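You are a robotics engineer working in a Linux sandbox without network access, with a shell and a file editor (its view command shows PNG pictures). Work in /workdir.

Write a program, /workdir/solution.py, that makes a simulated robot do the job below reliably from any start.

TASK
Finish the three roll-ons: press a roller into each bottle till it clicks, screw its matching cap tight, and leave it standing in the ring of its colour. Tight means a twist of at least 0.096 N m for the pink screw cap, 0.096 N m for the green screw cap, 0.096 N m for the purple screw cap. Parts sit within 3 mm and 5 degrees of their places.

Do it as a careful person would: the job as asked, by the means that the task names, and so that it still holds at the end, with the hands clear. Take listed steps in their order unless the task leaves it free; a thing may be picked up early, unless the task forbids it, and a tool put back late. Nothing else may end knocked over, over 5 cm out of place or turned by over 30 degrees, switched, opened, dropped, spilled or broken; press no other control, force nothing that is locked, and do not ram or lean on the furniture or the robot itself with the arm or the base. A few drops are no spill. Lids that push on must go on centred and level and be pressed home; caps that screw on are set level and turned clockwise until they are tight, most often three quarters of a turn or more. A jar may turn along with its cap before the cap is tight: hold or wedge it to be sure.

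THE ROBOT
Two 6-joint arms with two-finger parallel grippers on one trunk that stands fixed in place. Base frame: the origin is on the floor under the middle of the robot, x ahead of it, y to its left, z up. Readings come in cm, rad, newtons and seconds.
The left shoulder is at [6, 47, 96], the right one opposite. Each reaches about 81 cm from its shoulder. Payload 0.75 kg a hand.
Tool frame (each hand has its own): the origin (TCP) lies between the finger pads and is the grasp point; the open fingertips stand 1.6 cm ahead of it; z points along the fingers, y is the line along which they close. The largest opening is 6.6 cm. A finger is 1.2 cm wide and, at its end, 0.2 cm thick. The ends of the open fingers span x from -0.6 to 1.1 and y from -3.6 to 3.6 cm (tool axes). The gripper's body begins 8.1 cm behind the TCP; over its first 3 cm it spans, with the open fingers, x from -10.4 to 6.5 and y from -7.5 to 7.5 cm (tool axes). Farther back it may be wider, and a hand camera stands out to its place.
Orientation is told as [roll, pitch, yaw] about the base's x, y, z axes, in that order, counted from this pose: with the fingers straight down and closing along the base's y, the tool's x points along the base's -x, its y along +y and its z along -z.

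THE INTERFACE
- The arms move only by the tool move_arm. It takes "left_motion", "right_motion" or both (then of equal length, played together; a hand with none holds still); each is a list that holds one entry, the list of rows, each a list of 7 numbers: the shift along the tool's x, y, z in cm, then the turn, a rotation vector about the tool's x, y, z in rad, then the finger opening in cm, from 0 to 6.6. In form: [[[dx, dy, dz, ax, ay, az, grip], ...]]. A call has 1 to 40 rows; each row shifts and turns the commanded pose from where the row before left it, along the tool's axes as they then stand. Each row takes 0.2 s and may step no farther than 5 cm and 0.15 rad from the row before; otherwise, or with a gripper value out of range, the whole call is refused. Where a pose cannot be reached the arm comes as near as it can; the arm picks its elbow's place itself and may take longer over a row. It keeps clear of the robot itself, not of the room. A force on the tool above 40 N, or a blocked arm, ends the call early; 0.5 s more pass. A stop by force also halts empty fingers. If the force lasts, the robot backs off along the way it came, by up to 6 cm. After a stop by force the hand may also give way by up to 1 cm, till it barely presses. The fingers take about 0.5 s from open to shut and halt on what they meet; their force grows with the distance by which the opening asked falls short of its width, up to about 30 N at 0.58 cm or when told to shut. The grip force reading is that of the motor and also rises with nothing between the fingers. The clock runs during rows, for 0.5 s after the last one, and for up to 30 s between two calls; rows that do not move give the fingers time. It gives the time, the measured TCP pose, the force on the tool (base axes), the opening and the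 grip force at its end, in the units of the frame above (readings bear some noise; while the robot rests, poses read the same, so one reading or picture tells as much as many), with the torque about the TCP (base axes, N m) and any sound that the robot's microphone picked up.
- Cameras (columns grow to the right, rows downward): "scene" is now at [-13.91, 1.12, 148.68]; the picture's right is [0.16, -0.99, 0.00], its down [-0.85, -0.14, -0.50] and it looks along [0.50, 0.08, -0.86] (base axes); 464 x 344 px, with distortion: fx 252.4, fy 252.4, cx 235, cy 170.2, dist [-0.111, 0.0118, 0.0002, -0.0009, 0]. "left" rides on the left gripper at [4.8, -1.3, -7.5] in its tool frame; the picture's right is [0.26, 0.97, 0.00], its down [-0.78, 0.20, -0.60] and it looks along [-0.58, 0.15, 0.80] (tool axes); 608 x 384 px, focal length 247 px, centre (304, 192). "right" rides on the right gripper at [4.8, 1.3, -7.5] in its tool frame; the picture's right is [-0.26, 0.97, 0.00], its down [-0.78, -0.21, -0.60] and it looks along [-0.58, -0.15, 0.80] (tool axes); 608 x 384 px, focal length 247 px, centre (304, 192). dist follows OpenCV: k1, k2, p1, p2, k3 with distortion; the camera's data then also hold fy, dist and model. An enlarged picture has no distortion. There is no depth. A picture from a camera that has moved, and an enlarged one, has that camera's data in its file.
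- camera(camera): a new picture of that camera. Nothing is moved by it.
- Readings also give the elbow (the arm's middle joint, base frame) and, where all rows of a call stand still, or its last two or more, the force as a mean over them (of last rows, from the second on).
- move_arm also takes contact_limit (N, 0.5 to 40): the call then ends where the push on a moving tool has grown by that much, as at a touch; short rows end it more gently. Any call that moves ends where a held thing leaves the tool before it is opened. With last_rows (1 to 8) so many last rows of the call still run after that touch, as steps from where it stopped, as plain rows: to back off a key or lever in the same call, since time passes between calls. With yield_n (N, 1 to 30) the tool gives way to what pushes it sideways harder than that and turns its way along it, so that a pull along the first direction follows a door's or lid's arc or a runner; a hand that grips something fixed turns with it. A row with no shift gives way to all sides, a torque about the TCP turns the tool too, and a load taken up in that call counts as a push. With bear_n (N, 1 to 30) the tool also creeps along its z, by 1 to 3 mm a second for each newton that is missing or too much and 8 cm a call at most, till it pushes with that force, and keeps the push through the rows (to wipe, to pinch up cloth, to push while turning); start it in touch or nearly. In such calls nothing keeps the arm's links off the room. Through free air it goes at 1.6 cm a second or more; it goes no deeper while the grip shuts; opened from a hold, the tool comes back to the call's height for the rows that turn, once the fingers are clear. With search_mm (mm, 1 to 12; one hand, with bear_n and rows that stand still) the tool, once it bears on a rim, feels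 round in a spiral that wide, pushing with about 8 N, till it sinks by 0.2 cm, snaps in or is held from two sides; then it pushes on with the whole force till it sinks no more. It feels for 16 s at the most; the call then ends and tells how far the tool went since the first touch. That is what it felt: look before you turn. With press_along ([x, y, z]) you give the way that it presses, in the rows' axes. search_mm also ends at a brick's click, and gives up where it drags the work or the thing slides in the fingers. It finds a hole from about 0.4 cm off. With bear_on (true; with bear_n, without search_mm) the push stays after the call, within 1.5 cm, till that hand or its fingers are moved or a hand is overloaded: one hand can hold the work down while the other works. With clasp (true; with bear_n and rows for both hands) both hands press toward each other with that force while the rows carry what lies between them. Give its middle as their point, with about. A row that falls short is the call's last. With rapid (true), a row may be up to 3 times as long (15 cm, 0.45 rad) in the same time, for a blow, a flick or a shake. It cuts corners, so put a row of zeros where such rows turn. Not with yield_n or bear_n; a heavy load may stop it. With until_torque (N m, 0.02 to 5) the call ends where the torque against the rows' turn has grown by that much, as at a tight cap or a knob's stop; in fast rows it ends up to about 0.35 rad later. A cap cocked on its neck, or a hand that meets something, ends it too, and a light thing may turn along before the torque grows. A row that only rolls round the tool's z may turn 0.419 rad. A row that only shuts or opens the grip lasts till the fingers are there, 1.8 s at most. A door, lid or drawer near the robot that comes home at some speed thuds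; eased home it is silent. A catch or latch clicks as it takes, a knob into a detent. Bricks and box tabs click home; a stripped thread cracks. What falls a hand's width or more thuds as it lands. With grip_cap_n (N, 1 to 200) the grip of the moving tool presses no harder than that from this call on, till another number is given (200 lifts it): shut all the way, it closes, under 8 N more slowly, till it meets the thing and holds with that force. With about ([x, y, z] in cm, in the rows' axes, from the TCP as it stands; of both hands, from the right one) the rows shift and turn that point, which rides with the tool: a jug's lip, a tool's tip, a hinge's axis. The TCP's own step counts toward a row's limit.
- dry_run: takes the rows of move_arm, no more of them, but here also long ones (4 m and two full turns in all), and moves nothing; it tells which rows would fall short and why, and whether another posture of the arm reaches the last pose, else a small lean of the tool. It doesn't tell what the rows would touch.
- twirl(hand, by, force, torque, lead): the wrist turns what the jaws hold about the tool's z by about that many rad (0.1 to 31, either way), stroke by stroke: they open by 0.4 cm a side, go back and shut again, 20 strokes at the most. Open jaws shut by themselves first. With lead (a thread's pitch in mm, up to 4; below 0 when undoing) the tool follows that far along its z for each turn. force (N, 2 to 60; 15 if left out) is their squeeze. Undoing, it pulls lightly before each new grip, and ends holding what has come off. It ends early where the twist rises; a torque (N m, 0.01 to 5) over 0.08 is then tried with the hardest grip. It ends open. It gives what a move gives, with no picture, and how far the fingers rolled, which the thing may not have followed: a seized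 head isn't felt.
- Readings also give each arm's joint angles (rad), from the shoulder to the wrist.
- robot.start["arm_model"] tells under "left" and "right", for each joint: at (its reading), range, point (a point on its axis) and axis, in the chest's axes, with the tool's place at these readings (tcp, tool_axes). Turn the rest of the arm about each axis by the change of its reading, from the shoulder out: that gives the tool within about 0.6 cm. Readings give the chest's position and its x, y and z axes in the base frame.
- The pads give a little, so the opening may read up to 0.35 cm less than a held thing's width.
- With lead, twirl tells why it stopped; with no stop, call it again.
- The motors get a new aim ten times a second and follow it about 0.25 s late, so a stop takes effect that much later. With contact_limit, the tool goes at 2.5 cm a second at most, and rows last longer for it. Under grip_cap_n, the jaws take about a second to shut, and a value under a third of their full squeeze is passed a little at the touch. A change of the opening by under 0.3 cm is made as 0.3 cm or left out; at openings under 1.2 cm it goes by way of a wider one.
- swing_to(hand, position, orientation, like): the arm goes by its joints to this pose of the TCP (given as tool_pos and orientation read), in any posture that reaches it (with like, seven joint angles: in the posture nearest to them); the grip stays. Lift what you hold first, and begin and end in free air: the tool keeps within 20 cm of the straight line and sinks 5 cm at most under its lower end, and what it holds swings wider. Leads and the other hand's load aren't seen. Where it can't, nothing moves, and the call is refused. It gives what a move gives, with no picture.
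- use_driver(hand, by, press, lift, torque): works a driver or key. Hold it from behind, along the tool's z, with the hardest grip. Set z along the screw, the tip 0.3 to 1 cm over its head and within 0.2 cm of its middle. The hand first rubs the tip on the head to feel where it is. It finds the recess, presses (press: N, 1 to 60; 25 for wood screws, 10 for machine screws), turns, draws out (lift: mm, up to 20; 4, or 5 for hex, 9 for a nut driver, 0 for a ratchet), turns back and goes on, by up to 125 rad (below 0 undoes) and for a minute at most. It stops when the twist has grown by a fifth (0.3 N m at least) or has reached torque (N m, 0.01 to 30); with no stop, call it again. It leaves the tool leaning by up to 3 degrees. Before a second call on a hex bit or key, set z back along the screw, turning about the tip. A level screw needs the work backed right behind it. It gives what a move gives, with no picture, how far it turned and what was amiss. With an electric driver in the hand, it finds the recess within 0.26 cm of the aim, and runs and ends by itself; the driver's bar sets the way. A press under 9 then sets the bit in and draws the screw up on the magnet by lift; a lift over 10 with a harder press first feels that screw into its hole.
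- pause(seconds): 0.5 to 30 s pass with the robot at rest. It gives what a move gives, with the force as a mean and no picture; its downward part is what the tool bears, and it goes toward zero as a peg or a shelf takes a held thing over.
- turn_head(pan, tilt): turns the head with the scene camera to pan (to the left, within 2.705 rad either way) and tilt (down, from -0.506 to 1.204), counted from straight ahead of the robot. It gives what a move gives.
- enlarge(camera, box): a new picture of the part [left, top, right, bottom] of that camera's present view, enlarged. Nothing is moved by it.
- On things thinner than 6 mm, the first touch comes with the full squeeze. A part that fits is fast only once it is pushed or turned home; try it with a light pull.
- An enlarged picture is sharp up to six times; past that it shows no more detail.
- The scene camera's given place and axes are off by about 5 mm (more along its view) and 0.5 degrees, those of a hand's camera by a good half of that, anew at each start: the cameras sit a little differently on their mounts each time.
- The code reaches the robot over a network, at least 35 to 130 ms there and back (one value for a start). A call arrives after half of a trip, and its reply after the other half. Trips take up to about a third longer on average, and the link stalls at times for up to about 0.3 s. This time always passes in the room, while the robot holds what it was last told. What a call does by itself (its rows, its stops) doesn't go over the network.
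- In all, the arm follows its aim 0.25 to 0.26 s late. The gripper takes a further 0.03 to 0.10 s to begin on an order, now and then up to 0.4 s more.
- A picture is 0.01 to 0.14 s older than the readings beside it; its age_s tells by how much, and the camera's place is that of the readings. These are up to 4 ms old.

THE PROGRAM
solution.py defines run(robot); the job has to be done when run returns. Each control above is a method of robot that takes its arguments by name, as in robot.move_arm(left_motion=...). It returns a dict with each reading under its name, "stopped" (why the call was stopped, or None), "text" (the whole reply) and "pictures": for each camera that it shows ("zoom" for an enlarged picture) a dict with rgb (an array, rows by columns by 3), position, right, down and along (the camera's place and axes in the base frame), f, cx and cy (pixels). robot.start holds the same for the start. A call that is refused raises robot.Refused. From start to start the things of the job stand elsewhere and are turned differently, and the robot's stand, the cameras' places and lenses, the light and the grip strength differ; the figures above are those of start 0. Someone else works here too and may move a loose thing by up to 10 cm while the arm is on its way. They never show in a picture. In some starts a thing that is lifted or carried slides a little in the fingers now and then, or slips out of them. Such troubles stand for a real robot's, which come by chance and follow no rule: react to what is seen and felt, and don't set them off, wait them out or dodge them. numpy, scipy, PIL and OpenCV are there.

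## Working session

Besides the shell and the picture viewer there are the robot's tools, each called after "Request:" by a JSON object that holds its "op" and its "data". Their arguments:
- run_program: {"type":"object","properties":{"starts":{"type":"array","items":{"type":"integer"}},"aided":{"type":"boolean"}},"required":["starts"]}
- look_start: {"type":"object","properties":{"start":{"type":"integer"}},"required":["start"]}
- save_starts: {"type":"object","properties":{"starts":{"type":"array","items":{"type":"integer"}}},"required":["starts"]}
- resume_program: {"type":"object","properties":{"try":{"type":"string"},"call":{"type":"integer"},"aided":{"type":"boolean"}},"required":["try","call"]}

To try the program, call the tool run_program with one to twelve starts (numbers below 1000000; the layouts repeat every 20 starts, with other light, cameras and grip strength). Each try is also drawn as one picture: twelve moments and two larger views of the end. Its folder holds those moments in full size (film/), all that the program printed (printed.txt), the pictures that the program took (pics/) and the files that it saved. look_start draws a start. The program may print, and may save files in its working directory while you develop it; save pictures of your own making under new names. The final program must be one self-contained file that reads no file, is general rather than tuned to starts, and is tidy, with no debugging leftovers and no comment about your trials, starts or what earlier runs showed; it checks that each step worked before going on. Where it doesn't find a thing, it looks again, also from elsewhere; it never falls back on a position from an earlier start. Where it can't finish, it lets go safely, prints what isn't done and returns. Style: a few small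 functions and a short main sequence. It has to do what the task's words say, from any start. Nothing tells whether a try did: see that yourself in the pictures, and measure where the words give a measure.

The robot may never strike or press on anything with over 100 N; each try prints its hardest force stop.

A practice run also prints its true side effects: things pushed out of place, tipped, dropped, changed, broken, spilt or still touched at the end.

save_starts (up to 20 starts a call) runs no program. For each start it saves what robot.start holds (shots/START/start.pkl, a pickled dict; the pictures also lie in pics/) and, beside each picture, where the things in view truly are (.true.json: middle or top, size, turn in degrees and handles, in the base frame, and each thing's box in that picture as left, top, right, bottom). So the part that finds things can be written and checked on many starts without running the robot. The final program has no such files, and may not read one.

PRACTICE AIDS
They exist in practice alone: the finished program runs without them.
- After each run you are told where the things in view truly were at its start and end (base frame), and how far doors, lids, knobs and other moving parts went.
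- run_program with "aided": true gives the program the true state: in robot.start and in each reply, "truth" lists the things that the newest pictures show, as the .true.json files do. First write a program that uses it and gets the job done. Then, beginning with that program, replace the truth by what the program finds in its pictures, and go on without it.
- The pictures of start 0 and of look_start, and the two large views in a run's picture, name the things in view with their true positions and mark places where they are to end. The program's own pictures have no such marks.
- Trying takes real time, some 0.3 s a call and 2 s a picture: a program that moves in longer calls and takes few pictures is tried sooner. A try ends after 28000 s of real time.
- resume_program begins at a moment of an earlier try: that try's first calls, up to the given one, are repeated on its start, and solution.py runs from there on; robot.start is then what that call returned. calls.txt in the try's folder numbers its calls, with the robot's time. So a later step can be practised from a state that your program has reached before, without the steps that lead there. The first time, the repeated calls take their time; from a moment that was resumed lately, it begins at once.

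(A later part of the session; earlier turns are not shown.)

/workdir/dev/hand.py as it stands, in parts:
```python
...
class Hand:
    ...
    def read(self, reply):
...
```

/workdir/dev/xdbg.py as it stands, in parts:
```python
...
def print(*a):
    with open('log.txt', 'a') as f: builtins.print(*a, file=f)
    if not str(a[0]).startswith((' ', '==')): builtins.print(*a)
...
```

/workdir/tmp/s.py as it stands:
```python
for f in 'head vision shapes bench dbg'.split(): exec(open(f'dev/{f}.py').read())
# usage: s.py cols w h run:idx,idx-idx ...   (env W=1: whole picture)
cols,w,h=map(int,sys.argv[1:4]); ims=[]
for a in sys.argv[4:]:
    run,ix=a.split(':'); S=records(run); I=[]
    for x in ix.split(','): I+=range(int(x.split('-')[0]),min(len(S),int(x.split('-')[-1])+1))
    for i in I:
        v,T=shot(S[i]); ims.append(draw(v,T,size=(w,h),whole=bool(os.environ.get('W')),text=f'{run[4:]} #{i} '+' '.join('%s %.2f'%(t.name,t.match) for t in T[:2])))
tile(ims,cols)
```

Request:
{"op": "run_program", "data": {"starts": [22,27,28,29,30,31,32,33], "aided": true}}

```text
start 22: the program ran to its end; ended at 1261 s after 883 calls; force stops 0; side effects: none; picture: runs/031_start22/film.png
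truly, at the start (base frame, cm): counter stand middle [56.0, -5.2, 76.2], turned -48.0 degrees; rose bottle middle [40.0, 16.1, 78.7], turned -48.0 degrees; mint bottle middle [47.8, 7.6, 78.7], turned -48.0 degrees; lavender bottle middle [39.1, 7.5, 78.7], turned -48.0 degrees; roller middle [29.6, 4.5, 76.4], turned -48.0 degrees; pink screw cap middle [63.4, -28.9, 76.6], turned -48.0 degrees; roller middle [33.3, 0.5, 76.4], turned -48.0 degrees; green screw cap middle [72.8, -23.7, 76.6], turned -48.0 degrees; roller middle [37.0, -3.6, 76.4], turned -48.0 degrees; purple screw cap middle [63.4, -20.1, 76.6], turned -48.0 degrees; roll-on kit board middle [53.4, -7.6, 74.9], turned -48.0 degrees
truly, at the end (base frame, cm): counter stand middle [56.7, -4.9, 76.2], turned -47.0 degrees; rose bottle middle [53.0, -0.9, 79.7], turned -86.0 degrees; mint bottle middle [56.7, -4.8, 79.7], turned -85.0 degrees; lavender bottle middle [60.4, -8.8, 79.7], turned -81.0 degrees; pink screw cap middle [53.0, -0.9, 84.1], turned 138.0 degrees; green screw cap middle [56.7, -4.8, 84.1], turned 139.0 degrees; roller middle [60.4, -8.8, 84.2], turned -74.0 degrees; purple screw cap middle [60.4, -8.8, 84.1], turned 131.0 degrees
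cpu 113 calls 883

start 27: the program ran to its end; ended at 1169 s after 800 calls; force stops 0; side effects: cap green is still touched; picture: runs/031_start27/film.png
truly, at the start (base frame, cm): counter stand middle [56.8, -3.6, 76.2], turned -47.0 degrees; rose bottle middle [40.5, 17.4, 78.7], turned -47.0 degrees; mint bottle middle [48.3, 9.1, 78.7], turned -47.0 degrees; lavender bottle middle [39.6, 8.8, 78.7], turned -47.0 degrees; roller middle [30.2, 5.7, 76.4], turned -47.0 degrees; pink screw cap middle [64.5, -27.2, 76.6], turned -47.0 degrees; roller middle [34.0, 1.7, 76.4], turned -47.0 degrees; green screw cap middle [73.9, -21.8, 76.6], turned -47.0 degrees; roller middle [37.7, -2.3, 76.4], turned -47.0 degrees; purple screw cap middle [64.4, -18.3, 76.6], turned -47.0 degrees
truly, at the end (base frame, cm): counter stand middle [57.0, -3.2, 76.2], turned -47.0 degrees; rose bottle middle [53.3, 0.8, 79.7], turned -84.0 degrees; mint bottle middle [24.5, -46.9, 98.5], turned -119.0 degrees; lavender bottle middle [60.7, -7.1, 79.7], turned -78.0 degrees; pink screw cap middle [53.3, 0.8, 84.1], turned 146.0 degrees; roller middle [53.3, 0.8, 84.2], turned -66.0 degrees; green screw cap middle [26.8, -46.9, 102.1], turned 95.0 degrees; roller middle [60.7, -7.1, 84.2], turned -71.0 degrees; purple screw cap middle [60.7, -7.1, 84.1], turned 134.0 degrees
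Trouble: the green ring is not seen where it was
Trouble: the green ring is not seen where it was
Trouble: the green ring is not seen where it was
Trouble: the green ring is not seen where it was
not done: green
cpu 132 calls 800

start 28: the program ran to its end; ended at 633 s after 418 calls; force stops 0; side effects: cap pink is still touched; picture: runs/031_start28/film.png
truly, at the start (base frame, cm): counter stand middle [56.9, -3.9, 76.2], turned -47.0 degrees; rose bottle middle [40.8, 17.3, 78.7], turned -47.0 degrees; mint bottle middle [48.5, 8.9, 78.7], turned -47.0 degrees; lavender bottle middle [39.8, 8.7, 78.7], turned -47.0 degrees; roller middle [30.4, 5.7, 76.4], turned -47.0 degrees; pink screw cap middle [64.4, -27.5, 76.6], turned -47.0 degrees; roller middle [34.1, 1.7, 76.4], turned -47.0 degrees; green screw cap middle [73.8, -22.2, 76.6], turned -47.0 degrees; roller middle [37.8, -2.4, 76.4], turned -47.0 degrees; purple screw cap middle [64.4, -18.7, 76.6], turned -47.0 degrees; roll-on kit board middle [54.3, -6.2, 74.9], turned -47.0 degrees; roll-on leaflet middle [70.4, 24.8, 87.3], turned -42.0 degrees
truly, at the end (base frame, cm): counter stand middle [57.0, -3.8, 76.2], turned -47.0 degrees; rose bottle middle [36.7, 12.2, 78.7], turned -58.0 degrees; mint bottle middle [48.5, 8.9, 78.7], turned -47.0 degrees; lavender bottle middle [60.8, -7.7, 79.7], turned -80.0 degrees; roller middle [30.4, 5.7, 76.4], turned -47.0 degrees; pink screw cap middle [27.7, -47.1, 100.7], turned -77.0 degrees; roller middle [36.7, 12.2, 83.2], turned -40.0 degrees; green screw cap middle [73.8, -22.2, 76.6], turned -47.0 degrees; roller middle [60.8, -7.7, 84.2], turned -72.0 degrees; purple screw cap middle [60.8, -7.7, 84.1],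 turned 137.0 degrees
Trouble: the pink cap is not seen in the fingers
Trouble: the pink cap is not seen in the fingers
Trouble: the pink cap is not seen in the fingers
Trouble: the pink cap is not seen in the fingers
not done: pink
cpu 80 calls 418

start 29: the program ran to its end; ended at 1208 s after 817 calls; force stops 0; side effects: none; picture: runs/031_start29/film.png
truly, at the start (base frame, cm): counter stand middle [55.8, -5.1, 76.2], turned -46.0 degrees; rose bottle middle [39.2, 15.7, 78.7], turned -46.0 degrees; mint bottle middle [47.2, 7.4, 78.7], turned -46.0 degrees; lavender bottle middle [38.5, 7.1, 78.7], turned -46.0 degrees; roller middle [29.1, 3.8, 76.4], turned -46.0 degrees; pink screw cap middle [64.0, -28.5, 76.6], turned -46.0 degrees; roller middle [32.9, -0.1, 76.4], turned -46.0 degrees; green screw cap middle [73.3, -23.0, 76.6], turned -46.0 degrees; roller middle [36.8, -4.1, 76.4], turned -46.0 degrees; purple screw cap middle [63.8, -19.7, 76.6], turned -46.0 degrees; roll-on leaflet middle [73.4, 22.9, 87.3], turned -45.0 degrees; roll-on kit board middle [53.3, -7.5, 74.9], turned -46.0 degrees
truly, at the end (base frame, cm): counter stand middle [56.5, -4.4, 76.2], turned -46.0 degrees; rose bottle middle [52.8, -0.5, 79.7], turned -78.0 degrees; mint bottle middle [56.6, -4.3, 79.7], turned -78.0 degrees; lavender bottle middle [60.4, -8.2, 79.7], turned -76.0 degrees; pink screw cap middle [52.8, -0.5, 84.1], turned 153.0 degrees; roller middle [52.8, -0.5, 84.2], turned -60.0 degrees; green screw cap middle [56.6, -4.3, 84.1], turned 141.0 degrees; roller middle [60.4, -8.2, 84.2], turned -66.0 degrees; purple screw cap middle [60.4, -8.2, 84.1], turned 138.0 degrees
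cpu 115 calls 817

start 30: the program ran to its end; ended at 1240 s after 816 calls; force stops 0; side effects: none; picture: runs/031_start30/film.png
truly, at the start (base frame, cm): counter stand middle [57.0, -5.1, 76.2], turned -46.0 degrees; rose bottle middle [40.3, 15.7, 78.7], turned -46.0 degrees; mint bottle middle [48.3, 7.4, 78.7], turned -46.0 degrees; lavender bottle middle [39.6, 7.0, 78.7], turned -46.0 degrees; roller middle [30.2, 3.8, 76.4], turned -46.0 degrees; pink screw cap middle [65.2, -28.5, 76.6], turned -46.0 degrees; roller middle [34.0, -0.2, 76.4], turned -46.0 degrees; green screw cap middle [74.4, -23.0, 76.6], turned -46.0 degrees; roller middle [37.9, -4.1, 76.4], turned -46.0 degrees; purple screw cap middle [64.9, -19.7, 76.6], turned -46.0 degrees; roll-on kit board middle [54.5, -7.5, 74.9], turned -46.0 degrees
truly, at the end (base frame, cm): counter stand middle [57.6, -4.7, 76.2], turned -45.0 degrees; rose bottle middle [53.8, -0.9, 79.7], turned -79.0 degrees; mint bottle middle [57.6, -4.7, 79.7], turned -77.0 degrees; lavender bottle middle [61.4, -8.5, 79.7], turned -77.0 degrees; pink screw cap middle [53.8, -0.9, 84.1], turned 144.0 degrees; green screw cap middle [57.6, -4.7, 84.1], turned 144.0 degrees; roller middle [61.4, -8.5, 84.2], turned -71.0 degrees; purple screw cap middle [61.4, -8.5, 84.1], turned 130.0 degrees
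Trouble: the white roller is not seen in the fingers
cpu 124 calls 816

start 31: the program ran to its end; ended at 902 s after 632 calls; force stops 0; side effects: cap green is still touched; picture: runs/031_start31/film.png
truly, at the start (base frame, cm): counter stand middle [56.6, -3.8, 76.2], turned -48.0 degrees; rose bottle middle [40.8, 17.7, 78.7], turned -48.0 degrees; mint bottle middle [48.5, 9.1, 78.7], turned -48.0 degrees; lavender bottle middle [39.8, 9.1, 78.7], turned -48.0 degrees; roller middle [30.2, 6.3, 76.4], turned -48.0 degrees; pink screw cap middle [63.6, -27.6, 76.6], turned -48.0 degrees; roller middle [33.9, 2.2, 76.4], turned -48.0 degrees; green screw cap middle [73.1, -22.5, 76.6], turned -48.0 degrees; roller middle [37.5, -1.9, 76.4], turned -48.0 degrees; purple screw cap middle [63.8, -18.7, 76.6], turned -48.0 degrees; roll-on kit board middle [53.9, -6.1, 74.9], turned -48.0 degrees
truly, at the end (base frame, cm): counter stand middle [56.9, -3.5, 76.2], turned -48.0 degrees; rose bottle middle [53.3, 0.6, 79.7], turned -82.0 degrees; mint bottle middle [24.8, -47.2, 97.8], turned -107.0 degrees; lavender bottle middle [60.5, -7.5, 79.7], turned -77.0 degrees; pink screw cap middle [53.3, 0.6, 84.1], turned 146.0 degrees; roller middle [53.3, 0.6, 84.2], turned -63.0 degrees; green screw cap middle [27.8, -47.1, 101.5], turned -76.0 degrees; roller middle [60.5, -7.5, 84.2], turned -68.0 degrees; purple screw cap middle [60.5, -7.5, 84.1], turned 140.0 degrees
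Trouble: the green bottle is not seen where it was
Trouble: the green bottle is not seen
Trouble: the green bottle is not seen
Trouble: the green bottle is not seen
not done: green
cpu 101 calls 632

start 32: the program ran to its end; ended at 1212 s after 837 calls; force stops 0; side effects: none; picture: runs/031_start32/film.png
truly, at the start (base frame, cm): counter stand middle [56.0, -3.4, 76.2], turned -45.0 degrees; rose bottle middle [39.0, 17.1, 78.7], turned -45.0 degrees; mint bottle middle [47.2, 9.0, 78.7], turned -45.0 degrees; lavender bottle middle [38.5, 8.5, 78.7], turned -45.0 degrees; roller middle [29.1, 5.1, 76.4], turned -45.0 degrees; pink screw cap middle [64.5, -26.7, 76.6], turned -45.0 degrees; roller middle [33.0, 1.2, 76.4], turned -45.0 degrees; green screw cap middle [73.7, -21.1, 76.6], turned -45.0 degrees; roller middle [36.9, -2.7, 76.4], turned -45.0 degrees; purple screw cap middle [64.1, -17.9, 76.6], turned -45.0 degrees; roll-on kit board middle [53.5, -5.9, 74.9], turned -45.0 degrees
truly, at the end (base frame, cm): counter stand middle [56.3, -2.8, 76.2], turned -45.0 degrees; rose bottle middle [52.5, 0.9, 79.7], turned -88.0 degrees; mint bottle middle [56.3, -2.8, 79.7], turned -84.0 degrees; lavender bottle middle [60.2, -6.6, 79.7], turned -75.0 degrees; pink screw cap middle [52.5, 0.9, 84.1], turned 139.0 degrees; green screw cap middle [56.3, -2.8, 84.1], turned 144.0 degrees; roller middle [60.2, -6.6, 84.2], turned -67.0 degrees; purple screw cap middle [60.2, -6.6, 84.1], turned 145.0 degrees
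Trouble: the white roller is not seen in the fingers
cpu 117 calls 837

start 33: the program ran to its end; ended at 1035 s after 718 calls; force stops 0; side effects: cap green is still touched; picture: runs/031_start33/film.png
truly, at the start (base frame, cm): counter stand middle [56.6, -3.2, 76.2], turned -47.0 degrees; rose bottle middle [40.3, 17.9, 78.7], turned -47.0 degrees; mint bottle middle [48.2, 9.5, 78.7], turned -47.0 degrees; lavender bottle middle [39.4, 9.3, 78.7], turned -47.0 degrees; roller middle [30.0, 6.2, 76.4], turned -47.0 degrees; pink screw cap middle [64.2, -26.8, 76.6], turned -47.0 degrees; roller middle [33.8, 2.2, 76.4], turned -47.0 degrees; green screw cap middle [73.6, -21.5, 76.6], turned -47.0 degrees; roller middle [37.5, -1.8, 76.4], turned -47.0 degrees; purple screw cap middle [64.2, -18.0, 76.6], turned -47.0 degrees; roll-on kit board middle [54.0, -5.6, 74.9], turned -47.0 degrees; roll-on leaflet middle [74.2, 20.5, 87.3], turned -46.0 degrees
truly, at the end (base frame, cm): counter stand middle [56.9, -2.8, 76.2], turned -47.0 degrees; rose bottle middle [53.2, 1.2, 79.7], turned -95.0 degrees; mint bottle middle [40.4, 9.5, 78.7], turned -53.0 degrees; lavender bottle middle [60.6, -6.7, 79.7], turned -80.0 degrees; roller middle [40.4, 9.5, 83.2], turned -35.0 degrees; pink screw cap middle [53.2, 1.2, 84.1], turned 132.0 degrees; green screw cap middle [27.7, -47.3, 101.4], turned -80.0 degrees; roller middle [60.6, -6.7, 84.2], turned -71.0 degrees; purple screw cap middle [60.6, -6.7, 84.1], turned 133.0 degrees
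Trouble: the green bottle is not seen where it was
Trouble: the green bottle is not seen where it was
Trouble: the green bottle is not seen where it was
Trouble: the green bottle is not seen where it was
not done: green
cpu 108 calls 718
```

```bash
cd /workdir && for s in 27 28 31 33; do echo "--- $s"; grep -n -m1 -B9 -A3 "^Trouble" runs/031_start$s/log.txt | cut -c1-215; done
```

```text
--- 27
332-  #172 c770 r TIGHT green m 0.48 foot [54.5  -5.44 82.46] ax [ 0.04 -0.01] moved [0.36 0.03 0.69] tool [ 3.27 -0.27  5.14] rel [-0.54 -0.21  1.1 ]
333-  #173 c770 r TIGHT green m 0.50 foot [54.01 -5.5  80.83] ax [ 0.02 -0.03] moved [-0.13 -0.03 -0.24] tool [ 4.59 -0.02  6.18] rel [-0.05 -0.08  2.75]
334-  #174 c770 r TIGHT green m 0.54 foot [53.92 -5.51 80.29] ax [ 0.03 -0.03] moved [-0.22 -0.04 -0.09] tool [4.98 0.03 6.57] rel [-0.01 -0.07  3.29]
335-  #175 c770 r TIGHT green m 0.66 foot [53.71 -5.62 78.9 ] ax [-0.01 -0.05] moved [-0.43 -0.16 -0.77] tool [6.   0.06 7.54] rel [0.36 0.18 4.67]
336-  #176 c770 r RING green m 0.37 foot [57.04 -2.6  77.75] ax [-0.01 -0.02] moved [0.12 0.48 0.01] tool [ 3.12  0.17 11.17] rel [-2.99 -2.95  5.9 ]
337-  #177 c771 r TIGHT green m 0.68 foot [53.83 -5.56 78.95] ax [-0.01 -0.05] moved [-0.    0.01 -0.  ] tool [6.   0.07 7.54]
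338-  #178 c771 r RING green m 0.54 foot [57.09 -2.49 77.66] ax [-0.   -0.02] moved [ 0.06  0.11 -0.09] tool [ 3.23  0.26 11.28] rel [-3.25 -3.05  1.35]
339-  #179 c773 r TIGHT green m 0.66 foot [55.64 -3.67 81.08] ax [-0.   -0.03] moved [-0.01  0.09  0.03] tool [5.95 0.14 7.54]
340-  #180 c773 r RING green m 0.00 foot [57.1  -2.45 77.61] ax [-0.   -0.02] moved [0. 0. 0.] tool [ 6.41  0.13 11.47] rel [-1.45 -1.16  3.5 ]
341:Trouble: the green ring is not seen where it was
342-  #181 c777 survey level 75.4 TIGpu[61.7 -7.1] 0.47 TIGpi[54.2  0.9] 0.55 RINgr[56.9 -3.1] 0.24
343-        true mint bottle [24.4, -47.0, 98.5] yaw -119.0 tilt 33
344-        true green screw cap [26.8, -46.9, 102.1] yaw 95.0 tilt 33
--- 28
161-  #90 c368 r LOADED pink m 0.81 foot [36.29 11.71 74.74] ax [0.06 0.02] moved [ 0.02  0.   -0.01] tool [ 5.6  -0.08 11.05] rel [-0.02  0.06  9.59]
162-  #91 c377 r CAP pink m 0.99 foot [37.04 12.16 83.82] ax [0.06 0.01] moved [-0.01 -0.01  0.01] tool [1.1  0.02 2.57]
163-  #92 c377 r LOADED pink m 0.76 foot [36.37 11.78 74.77] ax [0.07 0.03] moved [-0.    0.04  0.03] tool [ 5.68 -0.01 10.42] rel [0.07 0.07 9.09]
164-    lower r t 583.6 pos [37.13 11.94 85.46] q [ 0.71  1.   -0.06] lead [-2  6 -7  0 12  6] F [1.3, 3.9, 9.2] Tz 0.0 op 2.74 
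165-    lowered 0.09 of 1.61, short 1.52
166-  #93 c388 r CAP pink m 0.48 foot [37.07 12.13 82.7 ] ax [0.07 0.03] moved [-0.06 -0.05  0.03] tool [1.15 0.05 2.52]
167-  #94 c388 r CAP pink m 0.49 foot [37.12 12.22 82.58] ax [0.07 0.03] moved [-0.01  0.05  0.21] tool [1.11 0.05 2.67] rel [-0.05 -0.1   0.11]
168-  #95 c388 r CAP pink m 0.47 foot [37.32 12.68 82.16] ax [0.03 0.03] moved [0.19 0.51 0.09] tool [0.83 0.05 3.27] rel [-0.26 -0.57  0.51]
169-  #96 c388 r CAP pink m 0.46 foot [37.33 12.7  82.15] ax [0.03 0.03] moved [0.2  0.52 0.68] tool [0.82 0.05 3.28] rel [-0.27 -0.58  0.52]
170:Trouble: the pink cap is not seen in the fingers
171-  #97 c392 survey level 74.8 TIGpu[61.8 -8. ] 0.50 OPEgr[48.4  8.6] 0.38 LOApi[36.5 11.9] 0.29 CAPgr[ 73.9 -22.4] 0.67 RINgr[56.9 -4.1] 0.25 RINpi[53.2 -0.2] 0.40 CUPwh[30.1  5.4] 0.27
172-        true pink screw cap [27.9, -47.1, 100.9] yaw -77.0 tilt 49
173-== set_cap call 392 cpu 65 the pink bottle
--- 31
273-  #146 c603 r CAP green m 0.96 foot [41.94  8.01 85.61] ax [0.04 0.03] moved [ 0.    0.01 -0.01] tool [ 1.57 -0.    2.22]
274-  #147 c603 r LOADED green m 0.75 foot [41.87  8.49 74.5 ] ax [0.03 0.03] moved [-0.02  0.06 -0.03] tool [ 8.25  0.13 11.11] rel [-0.23 -0.76 11.09]
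275-  #148 c606 r CAP green m 0.96 foot [42.24  8.75 84.78] ax [0.03 0.03] moved [0. 0. 0.] tool [ 1.57 -0.    2.22]
276-  #149 c606 r LOADED green m 0.79 foot [41.96  8.53 74.52] ax [0.03 0.02] moved [ 0.07  0.02 -0.  ] tool [8.33 0.03 9.94] rel [ 0.02  0.03 10.26]
277-  #150 c613 r CAP green m 0.94 foot [42.28  8.73 83.95] ax [0.03 0.02] moved [-0. -0.  0.] tool [ 1.57 -0.    2.21]
278-  #151 c613 r LOADED green m 0.83 foot [41.94  8.42 74.56] ax [0.02 0.03] moved [-0.03 -0.13  0.04] tool [7.93 0.   9.14] rel [0.1  0.02 9.4 ]
279-  #152 c622 r CAP green m 0.59 foot [42.29  8.72 83.3 ] ax [0.06 0.02] moved [-0.08 -0.08  0.17] tool [1.54 0.03 2.01]
280-  #153 c622 r CAP green m 0.95 foot [42.39  8.81 83.23] ax [-0. -0.] moved [0.02 0.02 0.41] tool [ 1.48 -0.01  2.15] rel [-0.1  -0.1   0.07]
281-  #154 c622 r LOADED green m 0.50 foot [42.4   8.96 74.18] ax [0.04 0.  ] moved [ 0.43  0.51 -0.37] tool [7.16 0.02 9.2 ] rel [-0.46 -0.28  9.11]
282:Trouble: the green bottle is not seen where it was
283-  #155 c626 survey level 76.8 TIGpu[61.2 -7.4] 0.55 TIGpi[53.9  0.8] 0.58 RINgr[56.5 -3.2] 0.30
284-        true mint bottle [25.0, -47.2, 97.9] yaw -107.0 tilt 39
285-        true green screw cap [28.0, -47.1, 101.6] yaw -76.0 tilt 39
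--- 33
282-  #144 c677 r CAP green m 0.94 foot [ 70.94 -22.88  74.74] ax [0.02 0.01] moved [-0.07 -0.04  0.02] tool [ 1.83  0.13 11.48]
283-  #145 c679 r CAP green m 0.97 foot [ 71.06 -22.85  74.74] ax [0.02 0.01] moved [ 0.06 -0.01 -0.05] tool [ 1.55 -0.02  7.88]
284-  #146 c681 r CAP green m 0.98 foot [ 71.12 -22.84  74.78] ax [0.02 0.01] moved [ 0.02 -0.01 -0.01] tool [ 1.79 -0.12  4.86]
285-    grip r t 985.9 pos [ 71.04 -22.89  77.7 ] q [ 0.92  0.46 -0.01] lead [ -1  -8 -11 -10  -2  10] F [-11.1, -2.6, 2.1] Tz -0.01 op 2.78 
286-    carry r t 998.4 pos [40.39  7.9  89.91] q [ 1.22  0.54 -0.01] lead [ -2 -48  -6   0 -11   2] F [-0.2, -0.7, -3.1] Tz -0.03 op 2.78 
287-  #147 c689 r CAP green m 1.00 foot [40.46  8.   86.98] ax [0.02 0.01] moved [-0.01 -0.   -0.03] tool [1.77 0.02 2.32]
288-  #148 c689 r LOADED green m 0.47 foot [41.54  9.46 74.63] ax [0.   0.03] moved [ 0.23  0.07 -0.19] tool [ 8.27 -0.21 12.98] rel [-1.09 -1.79 12.31]
289-  #149 c690 r CAP green m 0.99 foot [40.51  8.04 87.09] ax [0.02 0.01] moved [-0.01 -0.01  0.  ] tool [1.78 0.02 2.32]
290-  #150 c690 r LOADED green m 0.39 foot [41.55  9.51 74.58] ax [0.01 0.03] moved [ 0.03  0.04 -0.05] tool [ 8.41 -0.17 13.08] rel [-1.14 -1.81 12.46]
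291:Trouble: the green bottle is not seen where it was
292-  #151 c694 survey level 74.4 TIGpu[62.7 -7. ] 0.48 LOAgr[41.3  9.4] 0.40 TIGpi[55.1  1. ] 0.57 RINgr[57.8 -2.9] 0.18
293-        true green screw cap [27.6, -47.2, 101.5] yaw -77.0 tilt 41
294-== set_cap call 694 cpu 97 the green bottle
```

```bash
cd /workdir && W=1 python tmp/s.py 3 456 288 031_start27:175,178,180 031_start28:91,93,99 031_start31:151,153,154 031_start33:148,150,153
```

```text
(no output)
```

View /workdir/tmp/a.png

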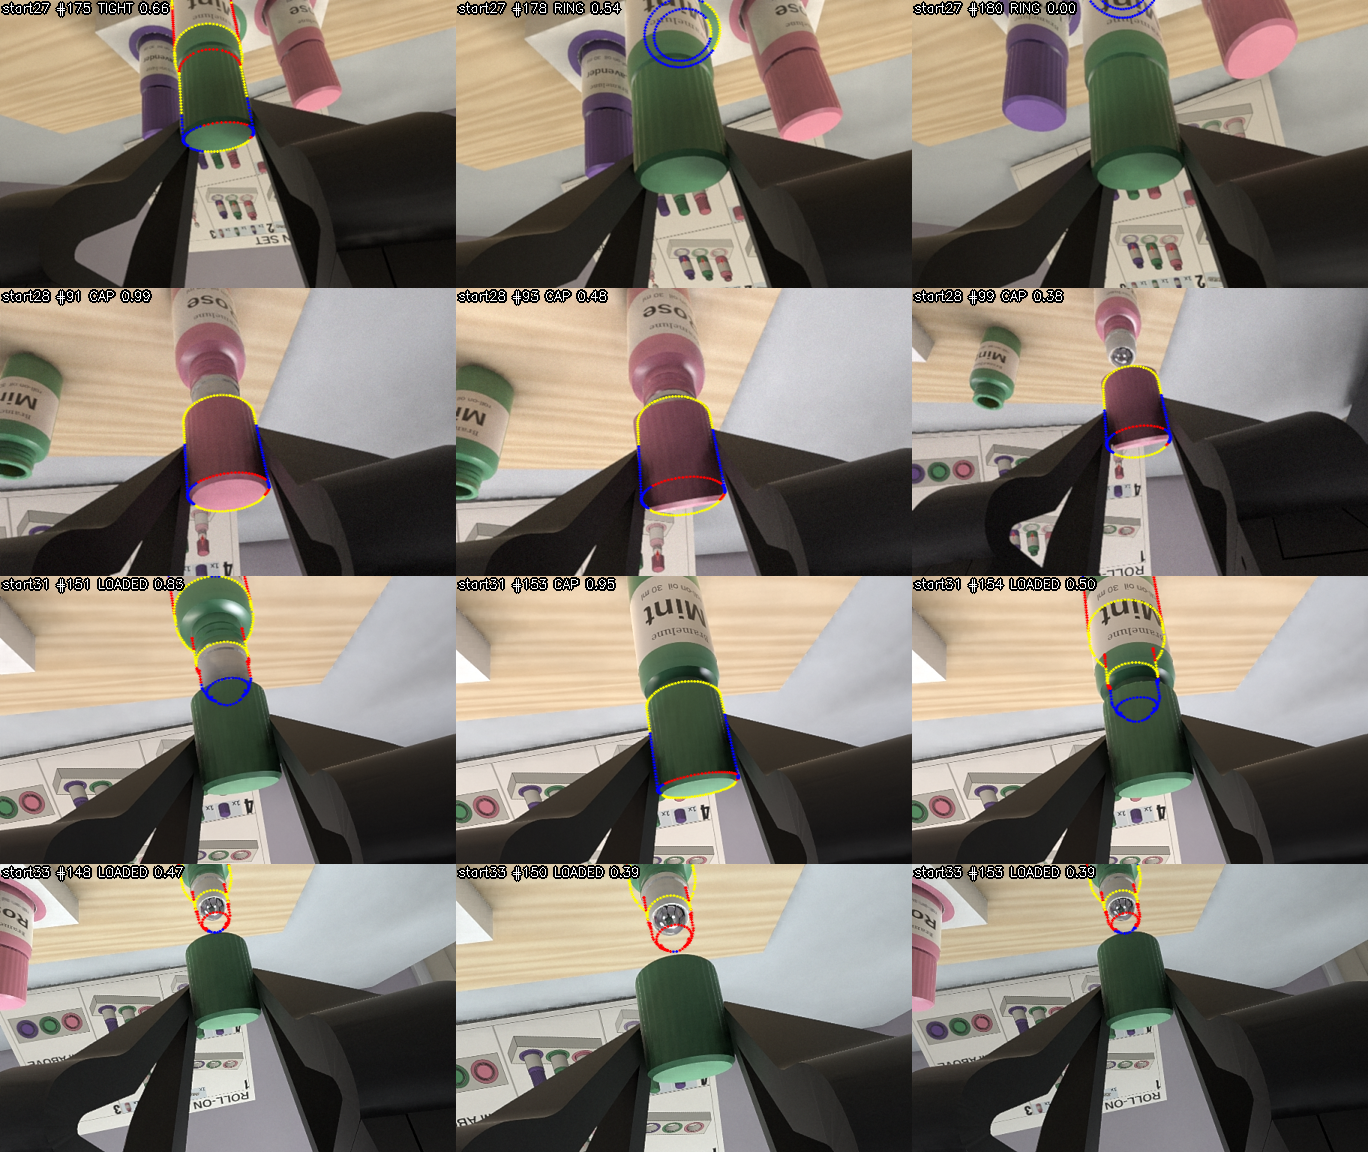

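```bash
cd /workdir && for s in 30 32; do echo "--- $s"; grep -m1 -B7 -A6 "^Trouble" runs/031_start$s/log.txt | cut -c1-200; done; echo; grep -A3 "== put_in_ring call 7" runs/031_start27/log.txt | head -1; grep -B3 "#172 c770" runs/031_start27/log.txt | cut -c1-200;  grep -E "^c7(6[0-9]|70) " runs/031_start27/trace.txt | cut -c1-100; grep -h "  !" runs/031*/log.txt | grep -v snap | cut -c1-200
```

```text
--- 30
  #141 c559 l CUPPED white m 0.87 foot [30.09  3.9  75.28] ax [0.03 0.04] moved [ 0.01 -0.02  0.04] tool [0.63 0.06 5.1 ]
    grip l t 853.8 pos [30.26  4.1  78.  ] q [ 1.65  0.67 -0.09] lead [  2 -34   1   6  -1  -6] F [2.0, -2.3, -0.5] Tz 0.02 op 1.9 
    carry l t 862.6 pos [48.31  7.55 88.28] q [ 1.04  1.16 -0.05] lead [  5 -10  -7   0  -5   2] F [-4.1, 4.9, 0.3] Tz 0.01 op 1.92 
  #142 c568 l ROLLER white m 0.43 foot [48.01  7.39 85.32] ax [0.02 0.04] moved [-0.27 -0.01 -0.21] tool [ 0.72 -0.19  2.85]
  #143 c568 l ROLLER white m 0.37 foot [48.05  7.36 85.26] ax [0.02 0.04] moved [-0.23 -0.03  0.03] tool [ 0.69 -0.18  2.92] rel [-0.04  0.02  0.06]
  #144 c568 l ROLLER white m 0.42 foot [48.06  7.31 84.97] ax [0.02 0.04] moved [-0.22 -0.08  0.04] tool [ 0.71 -0.2   3.22] rel [-0.05  0.06  0.35]
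  #145 c568 l ROLLER white m 0.32 foot [48.24  7.2  84.6 ] ax [0.02 0.04] moved [-0.04 -0.19  0.27] tool [ 0.57 -0.14  3.62] rel [-0.25  0.16  0.72]
Trouble: the white roller is not seen in the fingers
  #146 c572 survey level 75.2 TIGpu[62.5 -9. ] 0.49 OPEgr[48.4  7.1] 0.39 TIGpi[54.9 -1.3] 0.56 CAPgr[ 74.7 -23.1] 0.62 RINgr[57.7 -5.1] 0.21
== fit_roller call 572 cpu 93 the green bottle
    carry l t 874.9 pos [48.34  7.41 88.31] q [ 1.04  1.16 -0.05] lead [  4 -35 -10  -3  -2   7] F [-4.1, 3.0, -2.5] Tz -0.04 op 1.92 
  #147 c576 l ROLLER white m 0.78 foot [48.27  7.3  85.66] ax [0.03 0.04] moved [-0.03  0.07  0.07] tool [0.55 0.02 2.6 ]
  #148 c576 l OPEN green m 0.72 foot [47.69  6.9  75.  ] ax [0.05 0.07] moved [-0.69 -0.24 -0.06] tool [ 2.86 -0.22 13.03] rel [ 0.02 -0.38 10.68]
  #149 c577 l ROLLER white m 0.75 foot [48.29  7.32 85.73] ax [0.01 0.02] moved [0.02 0.05 0.02] tool [0.57 0.06 2.57]
--- 32
  #127 c556 l CUPPED white m 0.88 foot [29.17  5.55 75.08] ax [0.03 0.01] moved [ 0.03 -0.02  0.04] tool [0.43 0.   5.06]
    grip l t 809.9 pos [29.33  5.64 77.78] q [ 1.73  0.63 -0.11] lead [  1 -32   0   5  -3  -2] F [2.9, -3.2, -0.3] Tz -0.01 op 1.87 
    carry l t 818.0 pos [46.28  8.48 88.09] q [ 1.19  1.1  -0.06] lead [  1  -7 -10   3  -1  -4] F [-1.3, 0.4, 0.9] Tz 0.04 op 1.87 
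  #128 c565 l ROLLER white m 0.39 foot [45.95  8.61 85.36] ax [0.01 0.02] moved [-0.24  0.16 -0.04] tool [ 0.8  -0.08  2.64]
  #129 c565 l ROLLER white m 0.35 foot [46.26  8.45 84.77] ax [0.01 0.02] moved [ 0.07 -0.   -0.33] tool [0.59 0.05 3.28] rel [-0.32  0.14  0.59]
  #130 c565 l ROLLER white m 0.35 foot [46.18  8.44 84.78] ax [0.03 0.03] moved [-0.01 -0.01 -0.02] tool [ 0.64 -0.02  3.26] rel [-0.25  0.15  0.58]
  #131 c565 l ROLLER white m 0.41 foot [46.26  8.39 84.48] ax [0.02 0.02] moved [ 0.07 -0.05  0.28] tool [0.61 0.02 3.57] rel [-0.33  0.19  0.87]
Trouble: the white roller is not seen in the fingers
  #132 c569 survey level 75.3 TIGpu[60.2 -7.9] 0.52 OPEgr[46.3  8.2] 0.44 TIGpi[52.5 -0.1] 0.60 CAPgr[ 72.4 -22.2] 0.66 RINgr[55.3 -3.9] 0.25
== fit_roller call 569 cpu 85 the green bottle
    carry l t 828.1 pos [46.06  8.49 87.97] q [ 1.2   1.1  -0.07] lead [  0  -5   3  -1 -11   0] F [1.2, -0.8, 2.0] Tz 0.05 op 1.9 
  #133 c572 l ROLLER white m 0.80 foot [45.98  8.46 85.36] ax [0.03 0.  ] moved [0.05 0.02 0.1 ] tool [0.47 0.02 2.55]
  #134 c572 l OPEN green m 0.74 foot [46.57  9.17 74.87] ax [0.04 0.02] moved [ 0.23  0.97 -0.05] tool [ 2.54  1.28 12.81] rel [-1.06 -0.91 10.44]
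  #135 c573 l ROLLER white m 0.46 foot [45.92  8.62 85.36] ax [ 0.06 -0.01] moved [-0.05  0.16  0.04] tool [0.61 0.09 2.48]

== put_in_ring call 753 cpu 105 the green bottle
  #169 c770 r TIGHT green m 0.38 foot [54.04 -5.63 83.5 ] ax [ 0.03 -0.01] moved [-0.11 -0.16  0.13] tool [ 3.02 -0.09  4.02] rel [-0.03 -0.04  0.07]
  #170 c770 r TIGHT green m 0.39 foot [54.07 -5.58 83.48] ax [ 0.01 -0.03] moved [-0.07 -0.12  0.4 ] tool [ 2.99 -0.08  4.07] rel [-0.06 -0.08  0.1 ]
  #171 c770 r TIGHT green m 0.50 foot [54.58 -5.47 82.94] ax [-0.01 -0.02] moved [0.43 0.   0.46] tool [ 2.95 -0.33  4.78] rel [-0.56 -0.19  0.65]
  #172 c770 r TIGHT green m 0.48 foot [54.5  -5.44 82.46] ax [ 0.04 -0.01] moved [0.36 0.03 0.69] tool [ 3.27 -0.27  5.14] rel [-0.54 -0.21  1.1 ]
c761 r want [ 1.    1.42 -2.35] miss [ 0.03 -0.02 -0.07] tw [-2 -1  1] dq [   0   99 -104  -15    6 
c763 r want [ 0.76  1.32 -1.95] miss [ 0.07 -0.08  0.03] tw [-2 -1  0] dq [  -1   87 -103    1   17 
c764 r want [-0.07  0.08  0.  ] miss [ 0.03 -0.01  0.03] tw [-2 -1  0] dq [ 1  1 -3 -2  2  3] lead [
c766 r want [0.   0.   8.57] miss [-0.05 -0.12 -1.59] tw [-23  10   4] dq [   0 -105  -56   -4  186 
c767 r want [ 3.53 -9.66  1.59] miss [-0.01  0.01  0.2 ] tw [ 4  0 -3] dq [-135 -236  386    5 -178 
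c768 r want [ 9.07 -5.05 -0.2 ] miss [-0.19 -0.05 -0.21] tw [3 8 4] dq [-163   93 -157   16   71  -1
c769 r want [0.19 0.05 0.21] miss [ 0.03 -0.02 -0.06] tw [4 6 2] dq [ -2   4 -11   0   5   1] lead [
```

```bash
cd /workdir && echo 31; grep -E "^c6(0[4-9]|1[0-9]|2[0-2]) " runs/031_start31/trace.txt | cut -c1-240; echo 28; grep -E "^c3(6[9]|7[0-9]|8[0-8]) " runs/031_start28/trace.txt | cut -c1-240
```

```text
31
c604 r want [ 0.2   0.75 -0.79] miss [ 0.11 -0.12 -0.06] tw [-3  1 -1] dq [  4  34 -30 -14 -13  11] lead [  5  -8 -10  -5  -7   8] sl [ -1 -54  -9] [ 4 -8  1] F [-4.7, -7.5, 0.6] 
c605 r want [-0.11  0.12  0.  ] miss [-0.01 -0.    0.05] tw [-3 -1  0] dq [ 3  0 -2 -6  0  6] lead [  4  -7 -10   1  -8   2] sl [ -1 -54 -10] [ 4 -7  1] F [-5.0, -7.0, 0.5] 
c607 r want [-0.03 -0.05 -0.67] miss [ 0.15 -0.02  0.12] tw [-2 -2 -1] dq [ -2   5  14   4 -27  -5] lead [  0  -8   7   2 -14   1] sl [ -1 -54 -10] [ 4 -8  5] F [1.1, 1.9, 3.2] 
c608 r want [-0.15  0.02 -0.12] miss [-0.07 -0.04 -0.25] tw [-6  0 -2] dq [ 4  2  8 -6 -6  8] lead [ 2 -9  2  8 -8 -7] sl [ -1 -54 -10] [ 3 -8  3] F [-0.2, 0.1, 2.4] 
c609 r want [0.07 0.04 0.25] miss [-0.01  0.08  0.04] tw [ 0 -5 -1] dq [ 0 -2 -3  1 -2 -2] lead [ -1 -55  -8   7  -6  -5] sl [ -1 -55  -9] [ 3 -8  3] F [0.5, 0.5, -3.9] 
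c610 r want [ 0.01 -0.08  0.  ] miss [0.04 0.06 0.05] tw [ 3 -3  0] dq [-2 -1  1  9 -2 -8] lead [  0 -56   5  -1  -5   2] sl [ -1 -56  -9] [ 3 -8  5] F [5.2, 7.3, -1.5] 
c611 r want [-0.04 -0.06  0.  ] miss [-0.04 -0.08 -0.19] tw [-1 -1  0] dq [ 0 -1  7  0 -1  0] lead [  0 -57   1  -1  -4   3] sl [ -1 -57  -9] [ 3 -8  3] F [5.8, 10.3, -1.6] 
c612 r want [0.04 0.08 0.  ] miss [ 0.04  0.04 -0.04] tw [ 0 -1  0] dq [ 0  6 -9  1  2  0] lead [  0 -11  -4  -2  -6   3] sl [ -1 -57  -6] [ 3 -9  3] F [-5.8, -8.6, 0.5] 
c614 r want [-0.11  0.01 -1.1 ] miss [0.24 0.14 0.83] tw [ 14 -11  -1] dq [  2   9  -4 -17 -13  11] lead [ 4  0 -2 -6 -6  8] sl [ -1 -57  -6] [ 3 -9  3] F [-4.3, -6.2, 5.6] 
c615 r want [-0.24 -0.14 -0.83] miss [0.24 0.15 0.82] tw [ 13 -12  -4] dq [ 1  0  0 -9  0 10] lead [ 5 10  6  4  4 -1] sl [ -1 -57  -6] [ 3 -9  3] F [-0.7, -4.6, 10.4] 
c616 r want [-0.24 -0.15 -0.82] miss [0.2  0.18 0.81] tw [ 14 -11  -1] dq [ 0  0  0  7  0 -8] lead [ 5 19 10  6  9 -3] sl [ -1 -57  -6] [ 3 -9  3] F [1.1, 0.0, 13.8] 
c617 r want [-0.2  -0.18 -0.81] miss [0.22 0.14 0.78] tw [ 14 -10   1] dq [-1  0  2  5 -1 -7] lead [ 7 28 12  2 15  3] sl [ -1 -57  -6] [ 3 -9  3] F [3.4, 1.6, 17.9] 
c618 r want [-0.22 -0.14 -0.78] miss [-0.27 -0.26 -1.37] tw [-19  16   3] dq [ 2 27  7  6  9 -3] lead [  8  11   7 -10  13  12] sl [ -1 -57  -6] [ 3 -9  3] F [0.7, 0.1, 9.0] 
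c619 r want [0.27 0.26 1.37] miss [-0.41 -0.16 -0.51] tw [-20  11   1] dq [  5 -14  -3 -19  14  20] lead [  2 -60  -8   0  -4   0] sl [ -1 -58  -7] [ 3 -9  3] F [0.9, 1.7, -4.2] 
c620 r want [0.41 0.16 0.51] miss [ 0.   -0.08 -0.2 ] tw [-4  5  1] dq [ -7   0  -4  16 -12 -18] lead [  1 -63  -6  -6 -17   7] sl [  0 -63  -7] [ 3 -9  3] F [1.0, 2.0, -4.2] 
c621 r want [-0.    0.08  0.2 ] miss [0.13 0.09 0.28] tw [ 6 -5  3] dq [ 0 -5 -2 -2 -8 -1] lead [  3 -60  -6  -4  -9   8] sl [  0 -61  -6] [ 3 -9  3] F [3.2, 3.1, -4.7] 
28
c369 r want [-0.   -0.08 -1.29] miss [0.08 0.01 0.46] tw [ 1  0 -3] dq [  0  -6  41  -5 -45   1] lead [  3 -55  12   0 -17  -1] sl [ -2 -55 -20] [ 3 -6  7] F [7.1, 11.1, -0.6] 
c370 r want [-0.08 -0.01 -0.46] miss [-0.05 -0.16 -0.98] tw [-10  -2   1] dq [  2   9  27  -5 -28  -3] lead [  1 -14  -4   7  -1  -1] sl [ -2 -55 -20] [  1 -11   0] F [1.5, 2.6, 1.4] 
c371 r want [0.05 0.16 0.98] miss [0.01 0.17 0.25] tw [6 4 0] dq [ -2  -4 -30  13  22  -2] lead [ -1 -59  -6  -1  -7   0] sl [ -2 -58 -11] [  1 -11   0] F [-1.1, 1.0, -3.1] 
c372 r want [-0.01 -0.17 -0.25] miss [-0.04  0.08  0.25] tw [6 4 0] dq [ 0 -5 10  0 -4  0] lead [ -3 -54  -3  -1  -3   0] sl [ -3 -58 -11] [  1 -11  -2] F [5.7, 11.9, -0.7] 
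c373 r want [ 0.04 -0.08 -0.25] miss [ 0.02 -0.07 -0.2 ] tw [1 5 1] dq [-2  2 10  0 -8 -4] lead [ -2 -10 -11  -1   5   4] sl [ -2 -58 -11] [  1 -10  -7] F [-4.4, -9.2, 1.7] 
c374 r want [-0.02  0.07  0.2 ] miss [ 0.06 -0.02  0.27] tw [0 9 0] dq [ -1   3 -23   2  23   1] lead [  3 -63  10  -2 -17   3] sl [ -2 -63   1] [  3 -10  -7] F [2.2, 4.4, -2.2] 
c375 r want [-0.06  0.02 -0.27] miss [ 0.07  0.1  -0.15] tw [ 5  2 -1] dq [  2   2  13  -5 -23   3] lead [  2  -6 -13   2   6   0] sl [ -2 -63 -13] [ 2 -6 -7] F [-2.0, -3.7, 2.3] 
c376 r want [-0.07 -0.1   0.15] miss [0.1  0.13 0.8 ] tw [13 -3  1] dq [ -1 -15   0   1   6  -2] lead [  3 -56   2   1  -1   2] sl [ -2 -59 -13] [ 2 -6  2] F [7.5, 10.6, -1.7] 
c378 r want [-0.05  0.   -0.98] miss [0.19 0.21 0.94] tw [ 21 -10  -2] dq [  2  20 -39  -9  21   6] lead [  4  10 -20  -2  11   2] sl [ -2 -59 -13] [ 2 -6  2] F [-4.7, -9.2, 6.0] 
c379 r want [-0.19 -0.21 -0.94] miss [0.12 0.26 0.79] tw [10 -6  0] dq [  2  17 -31  -3  26   2] lead [ 3  9  4  0 -1  0] sl [ -2 -59 -13] [ 2 -6  2] F [-5.3, -10.6, 10.8] 
c380 r want [-0.12 -0.26 -0.79] miss [ 0.12  0.12 -0.12] tw [ 4 -6 -1] dq [  0   4  22  -3 -20   0] lead [-2  5  6  4  3 -2] sl [ -2 -59 -13] [ 2 -6  2] F [-1.1, -2.4, 8.2] 
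c381 r want [-0.12 -0.12  0.12] miss [-0.08 -0.12 -0.03] tw [-5  1 -1] dq [ 0 -8  9  2 11  0] lead [  3 -60   9   2  -8  -2] sl [ -2 -59 -13] [ 3 -6  6] F [6.7, 12.0, -1.4] 
c382 r want [0.08 0.12 0.  ] miss [ 0.03  0.15 -0.09] tw [ 3 -5  4] dq [  0   9 -12   0  -7  -5] lead [  2 -10 -10   2  -1   3] sl [ -2 -59 -11] [ 3 -9  6] F [-6.0, -10.5, -0.2] 
c383 r want [-0.03 -0.15  0.12] miss [-0.07 -0.03 -0.  ] tw [-4 -1  4] dq [ 0 -6  5  1  9  0] lead [ -2 -62  12   1 -10   3] sl [ -2 -61 -11] [ 3 -9 10] F [6.3, 12.6, -1.1] 
c384 r want [0.07 0.03 0.  ] miss [ 0.    0.08 -0.08] tw [ 2 -3  3] dq [ 0  3 -1  1 -8  0] lead [ -3  -9 -14   0  -2   3] sl [ -3 -61 -14] [ 3 -9 10] F [-4.7, -9.0, 1.1] 
c385 r want [-0.   -0.08  0.  ] miss [ 0.01 -0.04  0.  ] tw [-3 -1  3] dq [-1 -1  1 -1  5  0] lead [ -2 -62  14   1  -7   3] sl [ -2 -62 -14] [ 3 -9 14] F [6.5, 12.0, -1.4] 
c386 r want [ 0.    0.   -0.45] miss [0.06 0.02 0.36] tw [12 -6  0] dq [ -1 -11  29   2 -30  -3] lead [-2  6 -7  0 12  6] sl [ -2 -62 -14] [ 3 -9 14] F [1.3, 3.9, 9.2] 
```

```bash
cd /workdir && cat > tmp/slides.py <<'E'
import re,sys,glob,numpy as np
for d in sorted(glob.glob('runs/%s*'%sys.argv[1])):
    out=[];held=None;last=None;step=''
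    L=open(d+'/log.txt').read().split('\n')
    rec=[]
    for l in L:
        if l.startswith('=='): step=l.split()[1]
        m=re.match(r'  #(\d+) c(\d+) ([lr]) (\w+) (\w+) m ([\d.]+) foot.*?moved \[(.*?)\] tool \[(.*?)\]',l)
        if m: rec.append((step,int(m[1]),int(m[2]),m[3],m[4],float(m[6]),np.array(m[7].split(),float),np.array(m[8].split(),float)))
    loads={'fit_roller':'ROLLER','set_cap':'CAP','put_in_ring':'TIGHT'}
    by={}
    for r in rec:
        if loads.get(r[0])==r[4] and (r[4]=='ROLLER' or r[7][2]<(3.6 if r[4]=='CAP' else 99)) : by.setdefault(r[2],[]).append(r)
    for c,rs in by.items():
        b=max(rs,key=lambda r:r[5]); k=rs.index(b); dz=b[6][2]-[0,.3,.6,1.2,1.9,2.6,3.3,4,4.7][min(k,8)]
        if abs(dz)>0.2 and not (b[4]=='TIGHT' and b[7][2]>5.5 and k==0): out.append('%s c%d m%.2f dz%.2f'%(b[4][:3],c,b[5],dz))
    print(d[5:],'; '.join(out))
E
python tmp/slides.py 03; W=0 python tmp/s.py 4 342 260 031_start30:142,147 031_start32:128,135
```

```text
030_start24 ROL c533 m0.68 dz0.35
031_start22 CAP c375 m0.98 dz-0.31
031_start27 TIG c770 m0.66 dz-4.77
031_start28 TIG c219 m0.79 dz-0.26; CAP c396 m0.52 dz-0.86
031_start29 
031_start30 ROL c568 m0.43 dz-0.21
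031_start31 
031_start32 ROL c565 m0.41 dz-0.92
031_start33 
```

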